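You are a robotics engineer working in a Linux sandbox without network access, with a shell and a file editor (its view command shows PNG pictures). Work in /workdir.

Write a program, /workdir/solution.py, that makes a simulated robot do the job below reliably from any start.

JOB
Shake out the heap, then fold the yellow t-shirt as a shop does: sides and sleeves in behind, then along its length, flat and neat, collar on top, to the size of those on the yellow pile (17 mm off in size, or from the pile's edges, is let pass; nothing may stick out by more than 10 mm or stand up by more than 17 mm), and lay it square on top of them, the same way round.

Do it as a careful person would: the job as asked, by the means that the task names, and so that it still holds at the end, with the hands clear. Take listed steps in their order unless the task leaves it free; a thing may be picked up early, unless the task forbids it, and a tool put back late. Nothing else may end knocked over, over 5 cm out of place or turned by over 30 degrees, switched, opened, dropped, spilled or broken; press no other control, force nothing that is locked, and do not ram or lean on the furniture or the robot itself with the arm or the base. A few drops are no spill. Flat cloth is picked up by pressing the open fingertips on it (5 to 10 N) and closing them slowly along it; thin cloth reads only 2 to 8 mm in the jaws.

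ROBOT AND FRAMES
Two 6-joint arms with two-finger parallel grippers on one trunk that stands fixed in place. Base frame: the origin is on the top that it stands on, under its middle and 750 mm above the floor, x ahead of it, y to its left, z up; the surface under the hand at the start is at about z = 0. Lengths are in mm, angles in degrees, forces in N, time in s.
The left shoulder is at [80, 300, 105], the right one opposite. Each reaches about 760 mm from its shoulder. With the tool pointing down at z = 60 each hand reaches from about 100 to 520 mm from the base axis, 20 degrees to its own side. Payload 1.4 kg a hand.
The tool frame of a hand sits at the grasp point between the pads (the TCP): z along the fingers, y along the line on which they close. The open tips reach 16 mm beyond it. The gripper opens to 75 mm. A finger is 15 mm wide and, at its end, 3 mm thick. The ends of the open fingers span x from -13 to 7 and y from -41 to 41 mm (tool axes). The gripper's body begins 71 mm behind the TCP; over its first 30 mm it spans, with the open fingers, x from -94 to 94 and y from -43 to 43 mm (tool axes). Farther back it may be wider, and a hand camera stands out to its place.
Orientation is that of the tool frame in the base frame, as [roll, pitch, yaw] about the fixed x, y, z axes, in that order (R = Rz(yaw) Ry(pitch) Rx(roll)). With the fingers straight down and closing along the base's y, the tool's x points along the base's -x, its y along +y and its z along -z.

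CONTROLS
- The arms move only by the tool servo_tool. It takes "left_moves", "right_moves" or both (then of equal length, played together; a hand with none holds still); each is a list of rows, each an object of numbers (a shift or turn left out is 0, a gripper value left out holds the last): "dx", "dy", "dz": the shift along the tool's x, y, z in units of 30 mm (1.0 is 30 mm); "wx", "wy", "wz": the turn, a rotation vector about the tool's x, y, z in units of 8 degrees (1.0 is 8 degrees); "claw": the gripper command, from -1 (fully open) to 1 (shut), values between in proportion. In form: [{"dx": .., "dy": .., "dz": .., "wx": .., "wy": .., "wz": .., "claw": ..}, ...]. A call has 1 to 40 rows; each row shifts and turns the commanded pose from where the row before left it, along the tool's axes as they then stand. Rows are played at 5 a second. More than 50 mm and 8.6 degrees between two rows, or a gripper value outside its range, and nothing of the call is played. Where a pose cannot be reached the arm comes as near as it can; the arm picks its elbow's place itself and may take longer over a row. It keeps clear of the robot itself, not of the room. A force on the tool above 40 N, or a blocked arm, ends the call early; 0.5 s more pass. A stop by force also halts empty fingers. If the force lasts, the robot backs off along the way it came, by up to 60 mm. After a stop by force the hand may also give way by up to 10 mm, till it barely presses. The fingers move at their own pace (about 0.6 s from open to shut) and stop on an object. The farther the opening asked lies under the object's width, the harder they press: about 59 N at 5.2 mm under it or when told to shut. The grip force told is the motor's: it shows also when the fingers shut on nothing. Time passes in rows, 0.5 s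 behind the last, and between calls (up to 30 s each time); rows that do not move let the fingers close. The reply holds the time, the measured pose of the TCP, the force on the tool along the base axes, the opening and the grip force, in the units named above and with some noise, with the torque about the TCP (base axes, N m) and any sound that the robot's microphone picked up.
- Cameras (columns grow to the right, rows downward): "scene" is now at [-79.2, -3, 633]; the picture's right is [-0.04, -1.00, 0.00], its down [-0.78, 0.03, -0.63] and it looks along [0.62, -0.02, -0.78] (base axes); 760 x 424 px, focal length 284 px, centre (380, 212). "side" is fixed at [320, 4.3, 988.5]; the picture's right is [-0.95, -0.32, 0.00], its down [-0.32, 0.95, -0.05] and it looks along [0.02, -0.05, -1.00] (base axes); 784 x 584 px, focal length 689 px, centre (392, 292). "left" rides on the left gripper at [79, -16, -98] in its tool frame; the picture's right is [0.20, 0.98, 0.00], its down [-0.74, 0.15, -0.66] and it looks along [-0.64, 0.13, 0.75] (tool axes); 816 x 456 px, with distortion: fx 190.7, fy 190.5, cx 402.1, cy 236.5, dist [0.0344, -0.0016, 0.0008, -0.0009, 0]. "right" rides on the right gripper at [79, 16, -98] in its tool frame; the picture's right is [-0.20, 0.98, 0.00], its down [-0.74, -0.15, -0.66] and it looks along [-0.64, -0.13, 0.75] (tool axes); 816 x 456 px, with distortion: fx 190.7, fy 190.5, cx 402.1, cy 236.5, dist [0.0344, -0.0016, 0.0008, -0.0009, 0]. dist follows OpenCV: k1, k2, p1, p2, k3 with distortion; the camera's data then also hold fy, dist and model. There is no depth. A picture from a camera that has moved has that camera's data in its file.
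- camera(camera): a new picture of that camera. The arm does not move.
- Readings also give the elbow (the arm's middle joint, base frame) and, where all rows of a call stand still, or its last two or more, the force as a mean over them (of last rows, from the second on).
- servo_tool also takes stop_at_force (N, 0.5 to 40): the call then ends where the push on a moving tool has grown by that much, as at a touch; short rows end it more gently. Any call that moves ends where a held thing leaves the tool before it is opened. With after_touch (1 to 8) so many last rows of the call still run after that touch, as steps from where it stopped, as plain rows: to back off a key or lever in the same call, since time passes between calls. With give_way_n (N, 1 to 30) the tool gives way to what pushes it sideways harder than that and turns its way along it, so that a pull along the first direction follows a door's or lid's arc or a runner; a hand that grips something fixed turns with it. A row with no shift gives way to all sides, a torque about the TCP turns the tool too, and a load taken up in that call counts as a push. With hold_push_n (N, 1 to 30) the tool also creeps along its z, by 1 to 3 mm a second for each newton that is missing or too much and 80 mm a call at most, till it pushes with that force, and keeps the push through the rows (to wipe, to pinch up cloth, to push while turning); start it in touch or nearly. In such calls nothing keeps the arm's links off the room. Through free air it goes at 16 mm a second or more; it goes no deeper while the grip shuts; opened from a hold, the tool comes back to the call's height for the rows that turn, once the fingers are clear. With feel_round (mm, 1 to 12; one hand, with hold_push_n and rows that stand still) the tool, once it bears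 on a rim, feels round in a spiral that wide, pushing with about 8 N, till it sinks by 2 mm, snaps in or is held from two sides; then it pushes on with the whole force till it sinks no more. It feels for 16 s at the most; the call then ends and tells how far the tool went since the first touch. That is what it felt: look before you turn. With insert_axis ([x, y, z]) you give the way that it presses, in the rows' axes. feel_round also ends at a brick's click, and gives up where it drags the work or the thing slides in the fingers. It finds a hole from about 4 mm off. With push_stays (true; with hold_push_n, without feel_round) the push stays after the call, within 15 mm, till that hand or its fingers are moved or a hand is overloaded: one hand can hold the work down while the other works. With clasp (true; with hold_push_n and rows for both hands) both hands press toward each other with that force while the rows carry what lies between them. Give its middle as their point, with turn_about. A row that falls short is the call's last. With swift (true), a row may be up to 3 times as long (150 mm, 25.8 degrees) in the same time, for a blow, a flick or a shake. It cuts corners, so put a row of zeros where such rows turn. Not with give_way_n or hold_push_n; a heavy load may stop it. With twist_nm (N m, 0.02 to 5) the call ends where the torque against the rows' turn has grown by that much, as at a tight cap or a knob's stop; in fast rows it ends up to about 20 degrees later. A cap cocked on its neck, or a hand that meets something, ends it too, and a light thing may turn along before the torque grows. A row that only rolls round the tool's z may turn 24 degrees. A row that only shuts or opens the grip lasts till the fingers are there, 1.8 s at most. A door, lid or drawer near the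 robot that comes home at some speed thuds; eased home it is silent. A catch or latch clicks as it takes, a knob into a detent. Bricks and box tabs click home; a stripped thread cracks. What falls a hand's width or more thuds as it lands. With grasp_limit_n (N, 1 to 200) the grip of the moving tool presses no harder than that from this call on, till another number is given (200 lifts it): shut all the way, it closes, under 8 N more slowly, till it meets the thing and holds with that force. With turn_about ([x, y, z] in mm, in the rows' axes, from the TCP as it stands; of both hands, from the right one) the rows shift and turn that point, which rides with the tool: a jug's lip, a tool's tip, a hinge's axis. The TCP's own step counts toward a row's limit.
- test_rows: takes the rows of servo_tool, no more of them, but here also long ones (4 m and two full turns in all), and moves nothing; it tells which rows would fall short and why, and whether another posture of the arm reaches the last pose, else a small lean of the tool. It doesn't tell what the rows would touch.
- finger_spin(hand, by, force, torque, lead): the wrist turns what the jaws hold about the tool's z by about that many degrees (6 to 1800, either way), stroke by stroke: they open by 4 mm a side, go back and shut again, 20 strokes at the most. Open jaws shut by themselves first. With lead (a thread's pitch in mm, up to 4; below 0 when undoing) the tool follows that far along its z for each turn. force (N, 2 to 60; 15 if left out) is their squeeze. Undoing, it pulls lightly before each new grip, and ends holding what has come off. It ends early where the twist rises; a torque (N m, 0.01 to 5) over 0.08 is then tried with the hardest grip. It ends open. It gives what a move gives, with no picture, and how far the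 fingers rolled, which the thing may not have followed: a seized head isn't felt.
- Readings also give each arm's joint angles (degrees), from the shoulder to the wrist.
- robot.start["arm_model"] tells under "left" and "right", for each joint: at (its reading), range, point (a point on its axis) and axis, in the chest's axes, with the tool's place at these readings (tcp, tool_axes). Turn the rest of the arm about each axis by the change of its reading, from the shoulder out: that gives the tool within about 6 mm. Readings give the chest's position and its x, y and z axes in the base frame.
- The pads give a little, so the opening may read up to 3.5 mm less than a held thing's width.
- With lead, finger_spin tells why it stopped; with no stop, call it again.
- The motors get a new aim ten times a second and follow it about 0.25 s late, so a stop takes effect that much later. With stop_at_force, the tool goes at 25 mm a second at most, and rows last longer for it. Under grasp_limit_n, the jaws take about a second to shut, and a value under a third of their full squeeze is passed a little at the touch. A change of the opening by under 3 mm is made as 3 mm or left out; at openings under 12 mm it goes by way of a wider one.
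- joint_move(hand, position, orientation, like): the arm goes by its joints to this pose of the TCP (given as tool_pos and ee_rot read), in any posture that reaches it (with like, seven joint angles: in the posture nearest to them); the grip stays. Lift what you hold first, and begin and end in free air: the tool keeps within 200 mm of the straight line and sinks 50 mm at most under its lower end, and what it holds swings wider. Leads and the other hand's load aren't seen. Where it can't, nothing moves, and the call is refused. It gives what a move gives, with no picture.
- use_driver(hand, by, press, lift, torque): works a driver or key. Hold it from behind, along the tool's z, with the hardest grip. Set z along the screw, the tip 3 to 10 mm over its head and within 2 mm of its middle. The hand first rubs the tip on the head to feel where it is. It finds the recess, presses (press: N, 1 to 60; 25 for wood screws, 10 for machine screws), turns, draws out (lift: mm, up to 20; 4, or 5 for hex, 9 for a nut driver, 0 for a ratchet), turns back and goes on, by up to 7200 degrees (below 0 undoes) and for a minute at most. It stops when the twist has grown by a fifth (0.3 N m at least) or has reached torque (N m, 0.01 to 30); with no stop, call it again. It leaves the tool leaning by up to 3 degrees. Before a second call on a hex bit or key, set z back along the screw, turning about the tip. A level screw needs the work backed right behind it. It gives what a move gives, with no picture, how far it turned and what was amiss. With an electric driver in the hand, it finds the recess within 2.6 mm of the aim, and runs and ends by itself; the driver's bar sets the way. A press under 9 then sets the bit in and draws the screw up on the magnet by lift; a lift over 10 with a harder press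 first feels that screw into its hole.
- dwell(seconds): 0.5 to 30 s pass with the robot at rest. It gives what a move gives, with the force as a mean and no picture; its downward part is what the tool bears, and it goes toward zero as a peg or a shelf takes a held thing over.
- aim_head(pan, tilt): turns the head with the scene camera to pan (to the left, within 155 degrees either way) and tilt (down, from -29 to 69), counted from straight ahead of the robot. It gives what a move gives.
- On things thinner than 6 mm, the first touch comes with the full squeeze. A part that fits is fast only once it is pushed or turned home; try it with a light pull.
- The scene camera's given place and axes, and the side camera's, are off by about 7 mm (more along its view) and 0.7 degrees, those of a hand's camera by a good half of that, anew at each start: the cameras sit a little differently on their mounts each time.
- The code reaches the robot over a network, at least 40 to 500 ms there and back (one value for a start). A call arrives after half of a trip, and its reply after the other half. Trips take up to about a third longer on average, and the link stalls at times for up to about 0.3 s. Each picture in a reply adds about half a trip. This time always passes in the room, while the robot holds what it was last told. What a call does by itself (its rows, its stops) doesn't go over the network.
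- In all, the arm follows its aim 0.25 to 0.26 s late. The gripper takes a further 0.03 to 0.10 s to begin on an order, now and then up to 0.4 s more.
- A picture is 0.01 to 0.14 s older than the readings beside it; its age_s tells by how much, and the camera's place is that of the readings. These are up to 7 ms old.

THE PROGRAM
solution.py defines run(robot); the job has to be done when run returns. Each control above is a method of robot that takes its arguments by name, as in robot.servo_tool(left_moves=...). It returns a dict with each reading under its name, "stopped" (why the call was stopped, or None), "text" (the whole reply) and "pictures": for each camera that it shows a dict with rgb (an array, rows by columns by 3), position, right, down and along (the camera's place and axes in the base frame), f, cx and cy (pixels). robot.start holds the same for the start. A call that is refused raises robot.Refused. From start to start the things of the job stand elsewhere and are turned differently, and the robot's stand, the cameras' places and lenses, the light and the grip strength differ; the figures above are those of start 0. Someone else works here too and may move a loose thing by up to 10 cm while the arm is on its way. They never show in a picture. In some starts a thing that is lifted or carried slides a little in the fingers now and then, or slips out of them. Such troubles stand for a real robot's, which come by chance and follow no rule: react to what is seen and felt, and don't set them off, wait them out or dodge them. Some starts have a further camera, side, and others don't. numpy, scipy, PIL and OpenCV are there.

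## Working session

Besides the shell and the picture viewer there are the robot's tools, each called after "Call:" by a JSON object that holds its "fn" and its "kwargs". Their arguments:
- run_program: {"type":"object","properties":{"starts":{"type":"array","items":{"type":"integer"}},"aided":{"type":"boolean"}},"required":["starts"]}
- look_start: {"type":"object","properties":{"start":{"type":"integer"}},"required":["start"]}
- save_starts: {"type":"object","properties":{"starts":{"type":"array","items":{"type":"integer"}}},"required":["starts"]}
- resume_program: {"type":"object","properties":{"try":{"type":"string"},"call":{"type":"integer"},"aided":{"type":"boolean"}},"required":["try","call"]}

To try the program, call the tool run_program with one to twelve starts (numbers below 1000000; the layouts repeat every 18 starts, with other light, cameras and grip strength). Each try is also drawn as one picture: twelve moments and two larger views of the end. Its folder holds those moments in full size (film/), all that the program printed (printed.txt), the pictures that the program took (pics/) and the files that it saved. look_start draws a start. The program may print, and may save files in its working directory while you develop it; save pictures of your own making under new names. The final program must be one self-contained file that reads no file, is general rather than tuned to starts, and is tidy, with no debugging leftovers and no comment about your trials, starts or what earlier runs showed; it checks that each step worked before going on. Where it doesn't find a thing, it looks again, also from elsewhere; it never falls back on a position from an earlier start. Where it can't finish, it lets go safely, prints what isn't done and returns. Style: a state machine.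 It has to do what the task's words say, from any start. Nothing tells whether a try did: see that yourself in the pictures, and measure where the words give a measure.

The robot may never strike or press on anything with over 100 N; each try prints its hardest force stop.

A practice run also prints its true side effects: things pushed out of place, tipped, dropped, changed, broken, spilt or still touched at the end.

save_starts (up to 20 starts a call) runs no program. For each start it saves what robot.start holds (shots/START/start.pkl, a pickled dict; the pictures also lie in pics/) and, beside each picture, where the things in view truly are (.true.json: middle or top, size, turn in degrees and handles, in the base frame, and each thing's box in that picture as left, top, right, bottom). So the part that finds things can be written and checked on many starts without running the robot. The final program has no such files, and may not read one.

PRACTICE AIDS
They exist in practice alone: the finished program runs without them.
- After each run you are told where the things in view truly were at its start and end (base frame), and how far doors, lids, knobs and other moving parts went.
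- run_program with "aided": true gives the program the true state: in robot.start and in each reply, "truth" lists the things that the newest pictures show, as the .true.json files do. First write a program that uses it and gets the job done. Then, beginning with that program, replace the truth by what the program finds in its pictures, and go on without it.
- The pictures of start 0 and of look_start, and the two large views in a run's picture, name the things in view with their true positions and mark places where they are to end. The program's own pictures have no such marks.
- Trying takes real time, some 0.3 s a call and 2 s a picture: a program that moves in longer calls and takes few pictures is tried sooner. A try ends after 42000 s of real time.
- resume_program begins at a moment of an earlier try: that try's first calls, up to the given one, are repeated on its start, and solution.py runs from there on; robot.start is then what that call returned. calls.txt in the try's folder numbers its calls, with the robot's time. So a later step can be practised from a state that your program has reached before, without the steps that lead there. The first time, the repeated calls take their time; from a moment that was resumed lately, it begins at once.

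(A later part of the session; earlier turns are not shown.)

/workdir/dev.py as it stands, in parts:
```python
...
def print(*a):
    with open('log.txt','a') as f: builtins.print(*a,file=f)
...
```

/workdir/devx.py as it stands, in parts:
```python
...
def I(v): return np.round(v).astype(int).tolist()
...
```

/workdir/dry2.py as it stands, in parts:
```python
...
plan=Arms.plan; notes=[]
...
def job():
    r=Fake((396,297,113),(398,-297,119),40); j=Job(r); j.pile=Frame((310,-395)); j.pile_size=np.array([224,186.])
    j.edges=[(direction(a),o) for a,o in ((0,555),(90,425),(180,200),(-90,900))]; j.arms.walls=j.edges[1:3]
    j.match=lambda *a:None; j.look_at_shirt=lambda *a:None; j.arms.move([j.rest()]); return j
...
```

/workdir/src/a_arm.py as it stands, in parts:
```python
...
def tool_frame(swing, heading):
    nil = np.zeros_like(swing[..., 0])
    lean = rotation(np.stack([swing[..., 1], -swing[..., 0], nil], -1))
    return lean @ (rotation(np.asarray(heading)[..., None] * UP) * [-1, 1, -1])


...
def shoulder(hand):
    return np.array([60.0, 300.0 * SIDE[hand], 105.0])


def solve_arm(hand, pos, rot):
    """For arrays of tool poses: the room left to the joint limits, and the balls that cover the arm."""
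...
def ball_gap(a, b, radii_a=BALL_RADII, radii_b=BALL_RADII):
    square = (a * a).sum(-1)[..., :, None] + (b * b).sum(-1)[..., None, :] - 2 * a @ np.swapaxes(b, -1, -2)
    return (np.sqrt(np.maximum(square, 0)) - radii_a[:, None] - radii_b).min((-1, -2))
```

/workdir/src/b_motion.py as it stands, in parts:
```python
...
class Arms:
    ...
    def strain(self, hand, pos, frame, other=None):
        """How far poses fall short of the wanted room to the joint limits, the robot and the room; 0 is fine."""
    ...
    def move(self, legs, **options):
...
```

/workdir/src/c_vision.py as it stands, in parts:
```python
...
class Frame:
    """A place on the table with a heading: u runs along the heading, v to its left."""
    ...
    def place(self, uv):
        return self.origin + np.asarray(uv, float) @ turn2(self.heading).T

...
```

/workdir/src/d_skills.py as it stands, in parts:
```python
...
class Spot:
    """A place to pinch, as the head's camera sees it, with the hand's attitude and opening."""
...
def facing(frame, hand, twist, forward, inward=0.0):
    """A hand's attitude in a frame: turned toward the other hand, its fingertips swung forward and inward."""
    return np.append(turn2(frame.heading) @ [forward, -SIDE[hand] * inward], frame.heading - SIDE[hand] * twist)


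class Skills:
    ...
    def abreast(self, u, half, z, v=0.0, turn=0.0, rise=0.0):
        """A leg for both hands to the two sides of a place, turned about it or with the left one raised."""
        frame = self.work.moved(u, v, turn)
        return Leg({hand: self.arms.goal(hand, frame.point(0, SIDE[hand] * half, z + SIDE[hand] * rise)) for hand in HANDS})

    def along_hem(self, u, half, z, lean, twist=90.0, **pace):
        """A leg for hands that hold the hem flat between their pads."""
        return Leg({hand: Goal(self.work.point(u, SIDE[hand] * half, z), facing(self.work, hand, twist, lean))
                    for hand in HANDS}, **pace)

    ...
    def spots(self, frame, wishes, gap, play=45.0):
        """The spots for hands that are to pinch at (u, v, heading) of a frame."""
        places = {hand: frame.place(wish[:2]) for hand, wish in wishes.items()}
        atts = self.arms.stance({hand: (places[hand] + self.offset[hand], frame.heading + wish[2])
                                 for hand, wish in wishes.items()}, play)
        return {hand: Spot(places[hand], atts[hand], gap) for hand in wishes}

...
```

```bash
cd /workdir; cp -r src /tmp/src_bak_046; cat > t3.py <<'E'
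exec(open('/workdir/dry2.py').read().split("if __name__")[0])
def worst(j,spots):
    a=j.arms; W=0
    give={h:np.linalg.norm(s.xy-shoulder(h)[:2])/20-2 for h,s in spots.items()}
    B={}
    for h,s in spots.items():
        fr=tool_frame(s.att[:2],s.att[2]); B[h]=solve_arm(h,at(s.xy,10),fr)[1]
    for h,s in spots.items():
        fr=tool_frame(s.att[:2],s.att[2]); W=max(W,*[float(a.strain(h,at(s.xy,z),fr,B[OTHER[h]] if z<20 else None)) for z in (TOUCH-give[h]-4,48.)])
    return W
j=job()
print('hem pinch: rows x, cols v')
for fw,inw,tw in ((2,26,96),(10,26,96),(2,22,90),(12,24,85)):
  print(fw,inw,tw)
  for x in (105,115,125,135,145):
    print(x,[ [round(worst(j,{h:Spot(Frame((x,v),hd).place([0,SIDE[h]*70]),facing(Frame((x,v),hd),h,tw,fw,inw),34.) for h in HANDS}),1) for v in (-25,0,25)] for hd in (0,6)])
print('side')
for x in (125,135,145,155,165):
    print(x,[round(worst(j,j.spots(Frame((0,0)),{'left':(x+290,v+70,0),'right':(x,v,0)},30.,20.)),1) for v in (130,150,170,185)])
def gaps(j,legs):
    tr,ends,w=plan(j.arms,legs); B={h:solve_arm(h,t[:,:3],tool_frame(t[:,3:5],t[:,5])) for h,t in tr.items()}
    print('worst',round(w,2),'gap',I(ball_gap(B['left'][1],B['right'][1])[::3]),'slack',I(np.minimum(B['left'][0],B['right'][0])[::3]))
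j=job(); j.arms.gap=dict(left=0.,right=0.); j.arms.move([j.along_hem(420,143,490,82)]); j.half_span=143
for way in (((380,20,450,-45),(365,60,380,-80),(345,50,220,-92),(305,-55,40,-102)),((380,20,450,-45),(365,60,380,-80),(345,35,220,-90),(315,-50,40,-98))):
    gaps(j,[j.abreast(u,143,z,v,t) for u,v,z,t in way])
h=143
gaps(j,[j.along_hem(330,h,450,80),j.along_hem(450,h,330,70),j.along_hem(575,h,215,55),j.along_hem(590,h,460,80),j.along_hem(590,h,440,78,rows=3),j.along_hem(255,h,118,20,62),j.along_hem(138,h-2,24,20,48,pace=30)])
E
python t3.py
```

```text
hem pinch: rows x, cols v
2 26 96
105 [[1.7, 1.6, 3.1], [1.7, 1.8, 3.2]]
115 [[1.3, 1.5, 2.9], [1.3, 1.7, 3.1]]
125 [[0.9, 1.3, 2.7], [1.0, 1.5, 2.9]]
135 [[0.5, 1.0, 2.3], [0.7, 1.2, 2.6]]
145 [[0.3, 0.8, 2.0], [0.4, 1.0, 2.3]]
10 26 96
105 [[2.4, 2.0, 3.4], [2.4, 2.3, 3.1]]
115 [[1.8, 1.8, 3.3], [1.9, 2.0, 3.1]]
125 [[1.4, 1.7, 3.2], [1.4, 1.8, 3.0]]
135 [[1.1, 1.6, 3.0], [1.0, 1.6, 2.9]]
145 [[0.7, 1.4, 2.8], [0.8, 1.3, 2.8]]
2 22 90
105 [[1.7, 1.7, 2.1], [1.4, 1.5, 2.2]]
115 [[1.6, 1.6, 1.9], [1.4, 1.4, 2.1]]
125 [[1.5, 1.5, 1.7], [1.3, 1.4, 1.9]]
135 [[1.5, 1.5, 1.5], [1.2, 1.3, 1.6]]
145 [[1.4, 1.4, 1.4], [1.1, 1.2, 1.4]]
12 24 85
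105 [[2.0, 1.9, 2.9], [1.8, 1.8, 2.6]]
115 [[2.0, 1.8, 2.9], [1.6, 1.7, 2.6]]
125 [[1.9, 1.7, 2.8], [1.3, 1.8, 2.6]]
135 [[1.6, 1.5, 2.6], [1.1, 1.7, 2.5]]
145 [[1.4, 1.2, 2.4], [1.1, 1.6, 2.3]]
side
125 [0.3, 0.2, 0.8, 1.3]
135 [0.1, 0.3, 0.3, 1.1]
145 [0, 0, 0.3, 1.1]
155 [0, 0, 0.2, 1.0]
165 [0, 0, 0.1, 0.8]
worst 0.0 gap [92, 81, 118, 165, 197, 178, 150, 132, 104, 90, 65, 40, 27, 31, 28, 24, 23, 28] slack [27, 17, 12, 9, 8, 9, 9, 9, 9, 10, 10, 10, 10, 13, 15, 16, 15, 13]
worst 0.0 gap [92, 81, 118, 165, 197, 178, 150, 132, 105, 94, 76, 63, 44, 33, 23, 29, 30, 24] slack [27, 17, 12, 9, 8, 9, 9, 9, 10, 11, 12, 13, 12, 14, 15, 14, 12, 9]
worst 0.0 gap [92, 92, 85, 78, 79, 80, 80, 81, 80, 80, 80, 80, 83, 89, 92, 93, 93, 93, 92, 88, 84, 81, 76, 68, 60, 53, 47, 41, 37, 33, 28, 23, 19, 20] slack [27, 36, 32, 30, 36, 41, 45, 44, 45, 45, 45, 45, 40, 36, 31, 26, 19, 13, 10, 18, 25, 31, 38, 39, 35, 32, 30, 28, 27, 27, 30, 33, 36, 35]
```

```bash
cd /workdir && wc -l src/*.py devx.py && cat src/a_arm.py src/b_motion.py
```

```text
  136 src/a_arm.py
  245 src/b_motion.py
  255 src/c_vision.py
  286 src/d_skills.py
  372 src/e_job.py
   91 devx.py
 1385 total
"""Shakes out a heaped t-shirt, folds it as a shop does and lays it on the pile of folded ones."""
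import cv2
import numpy as np
from scipy import ndimage, optimize
from scipy.spatial.transform import Rotation

# ------------------------------------------------------------------ geometry

UP = np.array([0.0, 0.0, 1.0])


def unit(v):
    v = np.asarray(v, float)
    return v / np.maximum(np.linalg.norm(v, axis=-1, keepdims=True), 1e-9)


def direction(degrees):
    return np.array([np.cos(np.radians(degrees)), np.sin(np.radians(degrees))])


def bearing(v):
    return float(np.degrees(np.arctan2(v[1], v[0])))


def wrap(degrees):
    return (degrees + 180.0) % 360.0 - 180.0


def at(xy, z):
    return np.array([xy[0], xy[1], z], float)


def turn2(degrees):
    c, s = direction(degrees)
    return np.array([[c, -s], [s, c]])


def rotation(vectors):
    """Rotation matrices for an array of rotation vectors in degrees."""
    vectors = np.asarray(vectors, float)
    return Rotation.from_rotvec(vectors.reshape(-1, 3), degrees=True).as_matrix().reshape(vectors.shape + (3,))


def rotation_vector(matrices):
    return Rotation.from_matrix(matrices).as_rotvec(degrees=True)


def attitude(heading, lean=0.0, toward=None):
    """A hand's attitude: the swing of its fingertips from straight down (x, y), and its heading.

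    The fingers close across the heading, and the hand's camera rides behind it."""
    return np.append(lean * direction(heading if toward is None else toward), heading)


def tool_frame(swing, heading):
    nil = np.zeros_like(swing[..., 0])
    lean = rotation(np.stack([swing[..., 1], -swing[..., 0], nil], -1))
    return lean @ (rotation(np.asarray(heading)[..., None] * UP) * [-1, 1, -1])


def attitude_of(frame):
    z = frame[:, 2]
    swing = unit(z[:2]) * np.degrees(np.arccos(np.clip(-z[2], -1, 1)))
    return np.append(swing, bearing(-tool_frame(swing, 0.0).T[0] @ frame[:, :2] * [-1, -1]))


# ------------------------------------------------------------------ the arms

HANDS = ("left", "right")
SIDE = {"left": 1.0, "right": -1.0}
OTHER = {"left": "right", "right": "left"}
UPPER_ARM, FOREARM, FOREARM_BEND, WRIST, HAND, HAND_OFFSET = 264.0, 252.2, 13.8, 74.0, 166.3, 44.0
JOINT_RANGE = np.array([[-148, 148], [-88, 118], [2, 175], [-88, 88], [-88, 88], [-118, 118]], float)
TIP = 16.0
# Balls (x, y, z, radius) that cover the gripper and its camera, in the left tool's frame.
HAND_BALLS = np.array([[-4, 0, 8, 10], [-8, 53, -36, 11], [-12, -52, -28, 14], [-82, 46, -57, 11],
                       [-85, -51, -60, 12], [-45, 0, -140, 30], [90, -20, -103, 10], [29, -10, -120, 8]], float)
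# Radii of the balls on the wrist, its motor, the forearm's end, the forearm, the elbow and the upper arm.
ARM_RADII = np.array([41, 41, 56, 30, 46, 62, 43, 43], float)
BALL_RADII = np.concatenate([HAND_BALLS[:, 3], ARM_RADII])


def shoulder(hand):
    return np.array([60.0, 300.0 * SIDE[hand], 105.0])


def solve_arm(hand, pos, rot):
    """For arrays of tool poses: the room left to the joint limits, and the balls that cover the arm."""
    x, z = rot[..., 0], rot[..., 2]
    base = shoulder(hand)
    wrist = pos - HAND * z - HAND_OFFSET * x
    w = wrist - base
    out = unit(w * [1, 1, 0])
    across = np.stack([-out[..., 1], out[..., 0], out[..., 2]], -1)
    pitch = np.arctan2((z * out).sum(-1), z[..., 2])
    pitch = np.where(pitch < -np.pi / 2, pitch + 2 * np.pi, pitch)
    sin, cos = np.sin(pitch)[..., None], np.cos(pitch)[..., None]
    r = (w * out).sum(-1) - 20.0 - WRIST * sin[..., 0]
    h = w[..., 2] - WRIST * cos[..., 0]
    span = np.hypot(r, h)
    bend = np.arccos(np.clip((span ** 2 - UPPER_ARM ** 2 - FOREARM ** 2) / (2 * UPPER_ARM * FOREARM), -1, 1))
    lift = np.arctan2(r, h) - np.arctan2(FOREARM * np.sin(bend), UPPER_ARM + FOREARM * np.cos(bend))
    unrolled = cos * out - sin * UP
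    roll = np.arctan2((np.cross(unrolled, x) * z).sum(-1), (unrolled * x).sum(-1))
    joints = np.degrees(np.stack([np.arctan2(out[..., 1], out[..., 0]), lift, bend, pitch - lift - bend,
                                  np.arcsin(np.clip((z * across).sum(-1), -1, 1)), roll], -1))
    joints += [0, 0, FOREARM_BEND, -FOREARM_BEND, 0, 0]
    slack = np.minimum(joints - JOINT_RANGE[:, 0], JOINT_RANGE[:, 1] - joints).min(-1)
    slack = np.minimum(slack, (UPPER_ARM + FOREARM - span) / 2)
    root = base + 20.0 * out
    elbow = root + UPPER_ARM * (np.sin(lift)[..., None] * out + np.cos(lift)[..., None] * UP)
    knuckle = wrist - WRIST * (sin * out + cos * UP)
    local = HAND_BALLS[:, :3] * [1, SIDE[hand], 1]
    on_hand = pos[..., None, :] + local @ np.swapaxes(rot, -1, -2)
    on_arm = np.stack([wrist, wrist - 62 * unrolled, knuckle, (2 * knuckle + elbow) / 3, (knuckle + 2 * elbow) / 3,
                       elbow, (2 * elbow + root) / 3, (elbow + 2 * root) / 3], -2)
    return slack, np.concatenate([on_hand, on_arm], -2)


def body_gap(hand, balls):
    """Distance of an arm from the head's post, the arms' bases and plates, and its own upper arm."""
    n = len(HAND_BALLS)
    x, y, z = balls[..., 0], balls[..., 1], balls[..., 2]
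    post = np.minimum(np.hypot(x + 0.3 * z, y) - 34, np.sqrt(x * x + y * y + np.maximum(z - 71, 0) ** 2) - 48)
    ahead, above = (x - 60) ** 2, np.maximum(z - 95, 0) ** 2
    plates = np.sqrt(ahead + np.maximum(abs(abs(y) - 300) - 87, 0) ** 2 + z * z) - 68
    other = np.sqrt(ahead + (y + 300 * SIDE[hand]) ** 2 + above) - 73
    own = np.sqrt(ahead + (y - 300 * SIDE[hand]) ** 2 + above) - 73
    gap = (np.minimum(post, other) - BALL_RADII).min(-1)
    gap = np.minimum(gap, (np.minimum(own, plates) - BALL_RADII)[..., :n + 3].min(-1))
    return np.minimum(gap, ball_gap(balls[..., :n, :], balls[..., -3:, :], BALL_RADII[:n], BALL_RADII[-3:]))


def ball_gap(a, b, radii_a=BALL_RADII, radii_b=BALL_RADII):
    square = (a * a).sum(-1)[..., :, None] + (b * b).sum(-1)[..., None, :] - 2 * a @ np.swapaxes(b, -1, -2)
    return (np.sqrt(np.maximum(square, 0)) - radii_a[:, None] - radii_b).min((-1, -2))


# ------------------------------------------------------------------ moving

OPEN_GAP = 75.0
EXTRA_LEAN = np.arange(-30.0, 116.0, 5.0)
EXTRA_TWIST = np.arange(-48.0, 49.0, 8.0)
SLACK_WANTED, GAP_WANTED = 7.0, 18.0
DETOURS = ((130.0, 20.0), (200.0, 60.0), (60.0, 110.0))


class Trouble(Exception):
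    """A step did not work; the state machine looks afresh."""


class Goal:
    """Where a hand is to be at the end of a leg. What is None stays; a firm attitude is not to be bent."""

    def __init__(self, pos=None, att=None, gap=None, firm=False, by=(0.0, 0.0, 0.0)):
        self.pos, self.att, self.gap, self.firm, self.by = pos, att, gap, firm, by

    def pose_from(self, pos, att):
        return (pos if self.pos is None else self.pos) + self.by, att if self.att is None else self.att


class Leg:
    """A straight piece of a move, for one or both hands, at so many mm a row. A free leg may take a detour."""

    def __init__(self, goals, pace=46.0, rows=1, free=False):
        self.goals, self.pace, self.rows, self.free = goals, pace, rows, free


def radial(hand, pos):
    return unit(np.asarray(pos)[..., :2] - shoulder(hand)[:2])


def rows_needed(track, pace):
    """For each step of a track, the share of a row that its shift or its turn takes."""
    frames = tool_frame(track[:, 3:5], track[:, 5])
    turns = np.linalg.norm(rotation_vector(np.swapaxes(frames[:-1], 1, 2) @ frames[1:]), axis=1)
    return np.maximum(np.linalg.norm(np.diff(track[:, :3], axis=0), axis=1) / pace, turns / 8.3)


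class Arms:
    """Plans and plays moves in the base frame, and keeps track of the commanded poses."""

    def __init__(self, robot):
        self.robot = robot
        self.reading = robot.start
        self.pos, self.att = {}, {}
        self.gap = {hand: OPEN_GAP if self.opening(hand) > 20 else 0.0 for hand in HANDS}
        self.walls = []
        for hand in HANDS:
            self.adopt_reading(hand)

    def tcp(self, hand):
        return np.array(self.reading[hand + "_tool_pos"], float)

    def frame(self, hand):
        return Rotation.from_euler("xyz", self.reading[hand + "_ee_rot"], degrees=True).as_matrix()

    def opening(self, hand):
        return self.reading[hand + "_finger_gap"]

    def balls(self, hand):
        return solve_arm(hand, self.tcp(hand), self.frame(hand))[1]

    def adopt_reading(self, hand):
        self.pos[hand], self.att[hand] = self.tcp(hand), attitude_of(self.frame(hand))

    def strain(self, hand, pos, frame, other=None):
        """How far poses fall short of the wanted room to the joint limits, the robot and the room; 0 is fine."""
        slack, balls = solve_arm(hand, pos, frame)
        gap = body_gap(hand, balls)
        if other is not None:
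            gap = np.minimum(gap, ball_gap(balls, other))
        gap = np.minimum(gap, (balls[..., 3:, 2] - BALL_RADII[3:]).min(-1))
        for normal, offset in self.walls:
            gap = np.minimum(gap, (offset - balls[..., :2] @ normal - BALL_RADII).min(-1))
        return np.maximum(np.maximum((SLACK_WANTED - slack) / SLACK_WANTED, (GAP_WANTED - gap) / GAP_WANTED), 0)

    def leaned_clear(self, hand, pos, att, way):
        """The attitude with the least lean added in a direction that leaves the arm clear."""
        leans = np.arange(0, 120, 2.5)
        swings = att[:2] + leans[:, None] * way
        strain = self.strain(hand, pos, tool_frame(swings, np.full(len(leans), att[2])))
        return np.append(swings[np.argmin(strain + 2e-3 * leans)], att[2])

    def goal(self, hand, pos):
        """A goal at which the hand leans away from its shoulder, the more the higher it is."""
        return Goal(pos, attitude(bearing(radial(hand, pos)), max(0.21 * (pos[2] - 105), 10.0)))

    def stance(self, wishes, play=45.0):
        """For hands that are to pinch at (place, heading): the nearest clear attitudes with level fingertips."""
        turns, leans = (a.ravel() for a in np.meshgrid(np.linspace(-play, play, 19), np.arange(-10.0, 51.0, 5.0)))
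        options = []
        for hand, (xy, heading) in wishes.items():
            atts = np.array([attitude(heading + turn, lean) for turn, lean in zip(turns, leans)])
            frames = tool_frame(atts[:, :2], atts[:, 2])
            strain = np.max([self.strain(hand, at(xy, z), frames) for z in (TIP, 55.0)], 0)
            cost = 12 * strain + 12 * strain ** 2 + (turns / 30) ** 2 + (leans / 30) ** 2
            best = np.argsort(cost)[:70]
            options.append((atts[best], cost[best], solve_arm(hand, at(xy, TIP), frames[best])[1]))
        if len(options) == 1:
            return dict(zip(wishes, options[0][0]))
        (atts, cost, balls), (other_atts, other_cost, other_balls) = options
        crowding = np.maximum(1.4 - ball_gap(balls[:, None], other_balls) / GAP_WANTED, 0)
        total = cost[:, None] + other_cost + 12 * crowding + 12 * crowding ** 2
        first, second = np.unravel_index(total.argmin(), total.shape)
        return dict(zip(wishes, (atts[first], other_atts[second])))

    def sample(self, legs, start):
        """Cuts legs into short steps: for each hand the positions, the attitudes wished and their firmness."""
        hands = [hand for hand in HANDS if any(hand in leg.goals for leg in legs)]
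        track = {hand: [np.concatenate([*start[hand], [1.0]])] for hand in hands}
        ends = []
        for leg in legs:
            last, new = {hand: track[hand][-1] for hand in hands}, {}
            for hand in hands:
                goal = leg.goals.get(hand, Goal(firm=last[hand][6] > 0))
                new[hand] = np.concatenate([*goal.pose_from(last[hand][:3], last[hand][3:6]), [float(goal.firm)]])
                if not goal.firm:
                    new[hand][3:6] = self.leaned_clear(hand, new[hand][:3], new[hand][3:6], radial(hand, new[hand]))
                was, now = (bearing(radial(hand, row[:3])) for row in (last[hand], new[hand]))
                new[hand][5] = last[hand][5] + wrap(now - was) + wrap(new[hand][5] - now) - wrap(last[hand][5] - was)
            steps = int(max(max(np.linalg.norm(new[hand][:3] - last[hand][:3]) / 14,
                                np.linalg.norm(new[hand][3:6] - last[hand][3:6]) / 7) for hand in hands)) + 1
            for hand in hands:
                rows = np.linspace(last[hand], new[hand], steps + 1)[1:]
                rows[:-1, 6] = min(last[hand][6], new[hand][6]) if len(ends) else 0.0
                track[hand].extend(rows)
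            ends.append(len(track[hands[0]]) - 1)
        return {hand: np.array(rows) for hand, rows in track.items()}, ends

    def ease(self, hand, track, other):
        """Leans and twists the hand along a track, as little as will keep the arm clear."""
        pos, att = track[:, :3], track[:, 3:6]
        if self.strain(hand, pos, tool_frame(att[:, :2], att[:, 2]), other)[1:].max() == 0:
            return att
        out = radial(hand, pos)
        swing = att[:, None, None, :2] + EXTRA_LEAN[:, None, None] * out[:, None, None, :]
        frames = tool_frame(swing, att[:, None, None, 2] + EXTRA_TWIST).astype(np.float32)
        strain = self.strain(hand, pos[:, None, None, :], frames, None if other is None else other[:, None, None])
        bent = (EXTRA_LEAN[:, None] / 40) ** 2 + (EXTRA_TWIST / 25) ** 2
        cost = 40 * strain + 60 * strain ** 2 + bent * (1 + 3000 * track[:, 6, None, None])
        total, moves = cost[0] + 1e6 * bent, []
        shifts = [(i, j) for i in (0, -1, 1) for j in (0, -1, 1)]
        for step_cost in cost[1:]:
            padded = np.pad(total, 1, constant_values=1e12)
            options = np.stack([padded[1 + i:1 + i + bent.shape[0], 1 + j:1 + j + bent.shape[1]]
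                                + 0.3 * (abs(i) + abs(j)) for i, j in shifts])
            moves.append(options.argmin(0))
            total = options.min(0) + step_cost
        cells = [np.array(np.unravel_index(total.argmin(), total.shape))]
        for move in moves[::-1]:
            cells.append(cells[-1] + shifts[move[tuple(cells[-1])]])
        cells = np.array(cells[::-1])
        extra = np.stack([EXTRA_LEAN[cells[:, 0]], EXTRA_TWIST[cells[:, 1]]], -1)
        loose = np.flatnonzero(track[:-1, 6] == 0)
        extra[loose] = (extra[loose - 1] + 2 * extra[loose] + extra[loose + 1]) / 4
        return att + np.column_stack([extra[:, :1] * out, extra[:, 1]])

    def plan(self, legs, start=None):
        """Returns the tracks of the hands that move, the steps at which the legs end, and the worst strain."""
        start = start or {hand: (self.pos[hand], self.att[hand]) for hand in HANDS}
        tracks, ends = self.sample(legs, start)

        def arm_along(hand):
            if hand not in tracks:
                pos, att = start[hand]
                return np.repeat(solve_arm(hand, pos, tool_frame(att[:2], att[2]))[1][None], ends[-1] + 1, 0)
            track = tracks[hand]
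            return solve_arm(hand, track[:, :3], tool_frame(track[:, 3:5], track[:, 5]))[1]

        for order, hand in enumerate(tracks):
            other = None if order == 0 and len(tracks) == 2 else arm_along(OTHER[hand])
            tracks[hand][:, 3:6] = self.ease(hand, tracks[hand], other)
        worst = 0.0
        for hand, track in tracks.items():
            strain = self.strain(hand, track[:, :3], tool_frame(track[:, 3:5], track[:, 5]), arm_along(OTHER[hand]))
            worst = max(worst, float(np.where(strain > strain[0], strain, np.minimum(strain, 0.9))[1:].max()))
        return tracks, ends, worst

    def with_detours(self, legs, ahead, above):
        """The legs with a waypoint put into each free one, ahead of and above its end that is nearer the arm's base."""
        places, result = {hand: (self.pos[hand], self.att[hand]) for hand in HANDS}, []
        for leg in legs:
            ends = {hand: goal.pose_from(*places[hand]) for hand, goal in leg.goals.items()}
            if leg.free:
                nearer = {hand: min(places[hand], end, key=lambda pose: np.linalg.norm(pose[0] - shoulder(hand)))
                          for hand, end in ends.items()}
                result.append(Leg({hand: Goal(pos + [ahead, 0, above], att) for hand, (pos, att) in nearer.items()}))
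            result.append(leg)
            places.update(ends)
        return result

    def move(self, legs, **options):
        tracks, ends, strain = self.plan(legs)
        direct = legs
        for detour in DETOURS if any(leg.free for leg in legs) else ():
            if strain > 0.6:
                longer = self.with_detours(direct, *detour)
                plan = self.plan(longer)
                if plan[2] < strain:
                    legs, (tracks, ends, strain) = longer, plan
        if strain > 1.3:
            raise Trouble("no clear way for the arm")
        rows = {hand: [] for hand in tracks}
        first = 0
        for leg, last in zip(legs, ends):
            effort = np.max([rows_needed(track[first:last + 1], leg.pace) for track in tracks.values()], 0)
            clock = np.concatenate([[0], np.cumsum(effort + 1e-6)])
            count = max(leg.rows, int(np.ceil(clock[-1] - 1e-3)))
            for hand, track in tracks.items():
                goal = leg.goals.get(hand, Goal())
                gaps = np.linspace(self.gap[hand], self.gap[hand] if goal.gap is None else goal.gap, count + 1)[1:]
                for moment, gap in zip(np.linspace(0, clock[-1], count + 1)[1:], gaps):
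                    pose = np.array([np.interp(moment, clock, track[first:last + 1, k]) for k in range(6)])
                    rows[hand].append(self.row_to(hand, pose[:3], pose[3:], gap))
            first = last
        self.play(rows, **options)

    def row_to(self, hand, pos, att, gap):
        frame = tool_frame(self.att[hand][:2], self.att[hand][2])
        shift = frame.T @ (pos - self.pos[hand]) / 30.0
        turn = rotation_vector(frame.T @ tool_frame(att[:2], att[2])) / 8.0
        self.pos[hand], self.att[hand], self.gap[hand] = pos, att, gap
        values = [*shift, *turn, 1.0 - 2.0 * gap / OPEN_GAP]
        return {key: float(value) for key, value in zip(("dx", "dy", "dz", "wx", "wy", "wz", "claw"), values)}

    def play(self, rows, **options):
        count = len(next(iter(rows.values())))
        for first in range(0, count, 40):
            moves = {hand + "_moves": part[first:first + 40] for hand, part in rows.items()}
            self.reading = self.robot.servo_tool(**moves, **options)
            if self.reading["stopped"]:
                break
        pressing = {hand: self.pos[hand][2] < self.tcp(hand)[2] and self.pos[hand][2] < 70 for hand in rows}
        astray = [hand for hand in rows
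                  if np.linalg.norm(self.tcp(hand) - self.pos[hand]) > (45 if pressing[hand] else 28)]
        if self.reading["stopped"] or astray:
            for hand in rows:
                self.adopt_reading(hand)
                self.gap[hand] = self.opening(hand) if self.opening(hand) > 18 else 0.0
            raise Trouble("a move ended short of its goal")
```

```bash
cd /workdir && cat src/c_vision.py
```

```text
# ------------------------------------------------------------------ seeing

PILE_TOP, RIM_TOP, TRAY_MARGIN = 46.0, 22.0, 25.0


class Frame:
    """A place on the table with a heading: u runs along the heading, v to its left."""

    def __init__(self, origin, heading=0.0):
        self.origin, self.heading = np.array(origin[:2], float), float(heading)

    def place(self, uv):
        return self.origin + np.asarray(uv, float) @ turn2(self.heading).T

    def local(self, xy):
        return (np.asarray(xy, float)[..., :2] - self.origin) @ turn2(self.heading)

    def point(self, u, v, z):
        return at(self.place([u, v]), z)

    def moved(self, u, v, turn=0.0):
        return Frame(self.place([u, v]), self.heading + turn)

    def box(self, half_length, half_width):
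        return self.place(np.array([[1, 1], [1, -1], [-1, -1], [-1, 1]]) * [half_length, half_width])


def raster(first, second, step):
    return np.stack(np.meshgrid(np.arange(*first, step), np.arange(*second, step), indexing="ij"), -1)


def raised(xy, z):
    return np.concatenate([xy, np.broadcast_to(z, xy.shape[:-1])[..., None]], -1)


def pieces(mask, least=1):
    """The connected pieces of a mask, the largest first."""
    labels, _ = ndimage.label(mask)
    sizes = np.bincount(labels.ravel())[1:]
    return [labels == k + 1 for k in np.argsort(-sizes)[:8] if sizes[k] >= least]


class View:
    """A picture, sorted by colour into yellow cloth (with its print), wood and dark things."""

    def __init__(self, picture):
        self.picture = picture
        self.position = np.array(picture["position"], float)
        self.axes = np.array([picture["right"], picture["down"], picture["along"]], float)
        rgb = cv2.GaussianBlur(picture["rgb"][..., :3].astype(np.float32), (0, 0), 0.7) + 6
        warmth, redness = np.log(rgb[..., 0] / rgb[..., 2]), np.log(rgb[..., 0] / rgb[..., 1])
        self.light = rgb.mean(-1)
        vivid = warmth[warmth > 0.85]
        level = np.clip(np.median(vivid) - 0.33, 0.6, 0.9) if vivid.size > 300 else 0.72
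        yellow = ndimage.binary_opening((warmth > level) & (redness < 0.6 * warmth), np.ones((2, 2)))
        self.wood = (warmth > level - 0.55) & (warmth < level - 0.1) & (redness < 0.3 * warmth + 0.04)
        if yellow.any():
            sheen = (warmth > level - 0.24) & (redness > np.median(redness[yellow]) - 0.09) & (redness < 0.6 * warmth)
            yellow = ndimage.binary_dilation(yellow, iterations=4, mask=sheen)
        self.dark = (warmth < level - 0.45) & (self.light < 0.8 * np.median(self.light[self.wood | yellow]))
        self.ink = ((warmth < level - 1.15) | (redness > np.maximum(0.6, 0.75 * warmth))) & (self.light > 20)
        holes, _ = ndimage.label(ndimage.binary_fill_holes(yellow) & ~yellow)
        self.print = np.isin(holes, np.setdiff1d(holes[self.ink], 0))
        self.cloth = yellow | self.print

    def pixels(self, points):
        p = self.picture
        x, y, z = np.moveaxis((points - self.position) @ self.axes.T, -1, 0)
        x, y = x / np.maximum(z, 1e-3), y / np.maximum(z, 1e-3)
        k1, k2, p1, p2, k3 = p["dist"] if p.get("dist") is not None else np.zeros(5)
        r2 = np.minimum(x * x + y * y, 9.0)
        scale = 1 + r2 * (k1 + r2 * (k2 + r2 * k3))
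        u = p["cx"] + p["f"] * (x * scale + 2 * p1 * x * y + p2 * (r2 + 2 * x * x))
        v = p["cy"] + (p.get("fy") or p["f"]) * (y * scale + p1 * (r2 + 2 * y * y) + 2 * p2 * x * y)
        return np.where((z > 1)[..., None], np.clip(np.stack([u, v], -1) - 0.5, -9e3, 9e3), -9e3).astype(np.float32)

    def sample(self, image, points):
        pixels = self.pixels(points).reshape(len(points), -1, 2)
        return cv2.remap(image.astype(np.float32), pixels, None, cv2.INTER_LINEAR).reshape(points.shape[:-1])

    def shows(self, mask, points):
        return self.sample(mask, points) > 0.5

    def covers(self, points):
        return self.shows(np.ones_like(self.light), points)

    def ignore(self, points):
        """Takes no cloth from the part of the picture that these points span."""
        if ((points - self.position) @ self.axes[2]).min() > 20:
            spanned = np.zeros(self.light.shape, np.uint8)
            cv2.fillConvexPoly(spanned, cv2.convexHull(np.round(self.pixels(points)).astype(np.int32)), 1)
            self.cloth, self.print = self.cloth & (spanned == 0), self.print & (spanned == 0)


class Shape:
    """A silhouette as a mask on a raster, with ways to measure its outline."""

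    def __init__(self, mask, grid, marked=None):
        self.mask, self.grid = mask, grid
        self.step = grid[1, 0, 0] - grid[0, 0, 0]
        self.points = grid[mask]
        self.area = len(self.points) * self.step ** 2
        self.marks = grid[mask & marked] if marked is not None else grid[:0, 0]
        self.print_area = len(self.marks) * self.step ** 2

    def extent(self, axis):
        return self.points[:, axis].min(), self.points[:, axis].max()

    def tip(self, way, depth=4.0):
        """The point that lies farthest in a direction."""
        along = self.points @ unit(way)
        outer = self.points[along > along.max() - depth]
        middle = outer[np.argmin(np.linalg.norm(outer - np.median(outer, 0), axis=1))]
        return middle + (along.max() - middle @ unit(way)) * unit(way)

    def core(self):
        """The middle of the part that lies deepest inside."""
        depth = ndimage.distance_transform_edt(np.pad(self.mask, 1))[1:-1, 1:-1]
        return self.grid[pieces(depth > 0.6 * depth.max())[0]].mean(0)

    def inward(self, point, reach=45.0):
        """The direction from a point of the outline into the cloth near it."""
        return unit(self.points[np.linalg.norm(self.points - point, axis=1) < reach].mean(0) - point)

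    def border(self, axis, sign, low, high):
        """The outermost points along an axis, for the stretch of the other axis from low to high."""
        mask, grid = (self.mask, self.grid) if axis == 1 else (self.mask.T, self.grid.swapaxes(0, 1))
        mask, grid = (mask[:, ::-1], grid[:, ::-1]) if sign > 0 else (mask, grid)
        lines = np.flatnonzero(mask.any(1) & (grid[:, 0, 1 - axis] >= low) & (grid[:, 0, 1 - axis] <= high))
        if len(lines) < 3:
            raise Trouble("an edge is not where it was expected")
        return grid[lines, mask[lines].argmax(1)] + sign * self.step / 2 * np.eye(2)[axis]

    def edge(self, axis, sign, low, high):
        """A straight edge: its place at the middle of the stretch, and its slope."""
        points = self.border(axis, sign, low, high)
        along, across = points[:, 1 - axis] - (low + high) / 2, points[:, axis]
        half = len(points) // 2
        slope = np.median((across[-half:] - across[:half]) / (along[-half:] - along[:half]))
        return float(np.median(across - slope * along)), float(slope)


class Drape(Shape):
    """The silhouette of cloth that hangs from a height, as v and z, and the straight line that its lower edge follows."""

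    def __init__(self, mask, grid, marked, top):
        super().__init__(mask, grid, marked)
        self.top = top

        def band(tilt, low, high):
            v, z = ((self.points - [0, top]) @ turn2(tilt)).T
            bottom = np.percentile(z, 0.3)
            return v[(z >= bottom + low) & (z < bottom + high)], -bottom

        self.tilt = max(np.arange(-40.0, 41.0, 2.0), key=lambda tilt: len(band(tilt, 0, 32)[0]))
        edge, self.depth = band(self.tilt, 0, 32)
        self.breadth = 6.0 * len(np.unique(np.round(edge / 6)))
        self.middle = (edge.min() + edge.max()) / 2
        self.overhang = np.ptp(band(self.tilt, 0, 110)[0]) - self.breadth

    def depths(self):
        """How far down the cloth reaches, at some places near its middle."""
        return np.array([self.top - self.points[abs(self.points[:, 0] - v) < 8, 1].min(initial=self.top)
                         for v in np.arange(-100, 101, 40)])

    def print_depth(self):
        """How far down the print hangs, or None where it does not show."""
        return self.top - self.marks[:, 1].mean() if self.print_area > 2000 else None


def lying(view, frame, u_range, v_range, heights=(4.0,), step=2.0):
    """The largest piece of cloth in a part of a frame; of a thick thing, what shows at all the heights."""
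    grid = raster(u_range, v_range, step)
    mask = np.all([view.shows(view.cloth, raised(frame.place(grid), z)) for z in heights], 0)
    found = pieces(mask, 3000 / step ** 2)
    if not found:
        raise Trouble("no cloth is seen on the table")
    return Shape(found[0], grid, view.shows(view.print, raised(frame.place(grid), max(heights))))


def hanging(view, frame, v_range, top):
    """The cloth that hangs in the upright plane u = 0 of a frame, as v and height."""
    grid = raster(v_range, (-40.0, top), 3.0)
    points = raised(frame.place(grid[..., :1] * [0, 1]), grid[..., 1])
    found = [piece for piece in pieces(view.shows(view.cloth, points), 400) if grid[piece][:, 1].max() > top - 90]
    if not found:
        raise Trouble("no cloth hangs from the hand")
    return Drape(found[0], grid, view.shows(view.print, points), top)


def table_edges(views):
    """The four edges of the table top, each as its outward normal and its distance from the origin."""
    grid = raster((-900.0, 900.0), (-900.0, 900.0), 6.0)
    radius, floor = np.linalg.norm(grid, axis=-1), raised(grid, 0.0)
    seen = np.any([view.covers(floor) for view in views], 0) & (radius < 900)
    wood = ndimage.binary_opening(np.any([view.shows(view.wood, floor) for view in views], 0) & seen, np.ones((5, 5)))
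    top = np.any([piece & (radius[piece].min() < 480) for piece in pieces(wood, 300)] + [radius < 20], 0)
    rim = top & ~ndimage.binary_erosion(top) & ndimage.binary_erosion(seen, iterations=3)
    if rim.sum() < 100:
        raise Trouble("the table top is not seen")

    def edge_along(heading):
        inner, outer = np.percentile(grid[top][::5] @ direction(heading), [93, 100])
        counts, bins = np.histogram(grid[rim] @ direction(heading), np.arange(inner, outer + 16, 4))
        counts = np.convolve(counts, [1, 1, 1], "same")
        return counts.max(), bins[counts.argmax()] + 5 if counts.max() > 25 else outer

    heading = max(np.arange(-60.0, 30.0), key=lambda angle: sum(edge_along(angle + 90 * k)[0] ** 2 for k in range(4)))
    return [(direction(heading + 90 * k), float(edge_along(heading + 90 * k)[1])) for k in range(4)]


class Folded:
    """A folded shirt: its frame (at its middle, heading from the collar to the fold), length and width."""

    def __init__(self, view, frame, heights):
        for _ in range(3):
            shape = lying(view, frame, (-170, 170), (-150, 150), heights, 1.5)
            (near, far), (right, left) = shape.extent(0), shape.extent(1)
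            middle = (left + right) / 2
            sides = [shape.edge(1, sign, 0.7 * near + 0.3 * far, 0.1 * near + 0.9 * far) for sign in (1, -1)]
            fold = shape.edge(0, 1, middle - 0.33 * (left - right), middle + 0.33 * (left - right))
            self.length, self.width = fold[0] - near, sides[0][0] - sides[1][0]
            turn = np.degrees(np.arctan((sides[0][1] + sides[1][1]) / 2))
            frame = frame.moved((fold[0] + near) / 2, (sides[0][0] + sides[1][0]) / 2, turn)
        self.frame, self.shape = frame, shape


class Spread:
    """A shirt that lies with its hem toward the robot: its frame (at the hem's middle), length and half width."""

    def __init__(self, view, frame, height=4.0):
        for _ in range(3):
            shape = lying(view, frame, (-70, 520), (-290, 290), (height,))
            hem = shape.edge(0, -1, -55, 55)[0]
            (left, left_slope), (right, right_slope) = (shape.edge(1, sign, hem + 40, hem + 220) for sign in (1, -1))
            self.length, self.half = shape.extent(0)[1] - hem, (left - right) / 2
            turn = np.degrees(np.arctan((left_slope + right_slope) / 2))
            frame = frame.moved(hem + 130, (left + right) / 2, turn).moved(-130, 0)
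        self.frame, self.shape = frame, lying(view, frame, (-70, 520), (-290, 290), (height,))


def pile_guess(view):
    """The rough frame of the yellow pile: the piece of cloth with a print on it and a dark tray round it."""
    grid = raster((0.0, 760.0), (-760.0, 760.0), 4.0)
    cloth = view.shows(view.cloth, raised(grid, PILE_TOP - 4)) & view.shows(view.cloth, raised(grid, RIM_TOP))
    dark, marked = view.shows(view.dark, raised(grid, RIM_TOP)), view.shows(view.print, raised(grid, PILE_TOP))
    for piece in pieces(cloth, 25000 / 16):
        away = ndimage.distance_transform_edt(~piece) * 4
        if dark[(away > 6) & (away < 18)].mean() > 0.3 and (piece & marked).sum() > 80:
            middle, _, angle = cv2.minAreaRect(grid[piece].astype(np.float32))
            fold_way = bearing(grid[piece & marked].mean(0) - middle)
            return Frame(middle, fold_way + wrap(4 * (angle - fold_way)) / 4)
    return None
```

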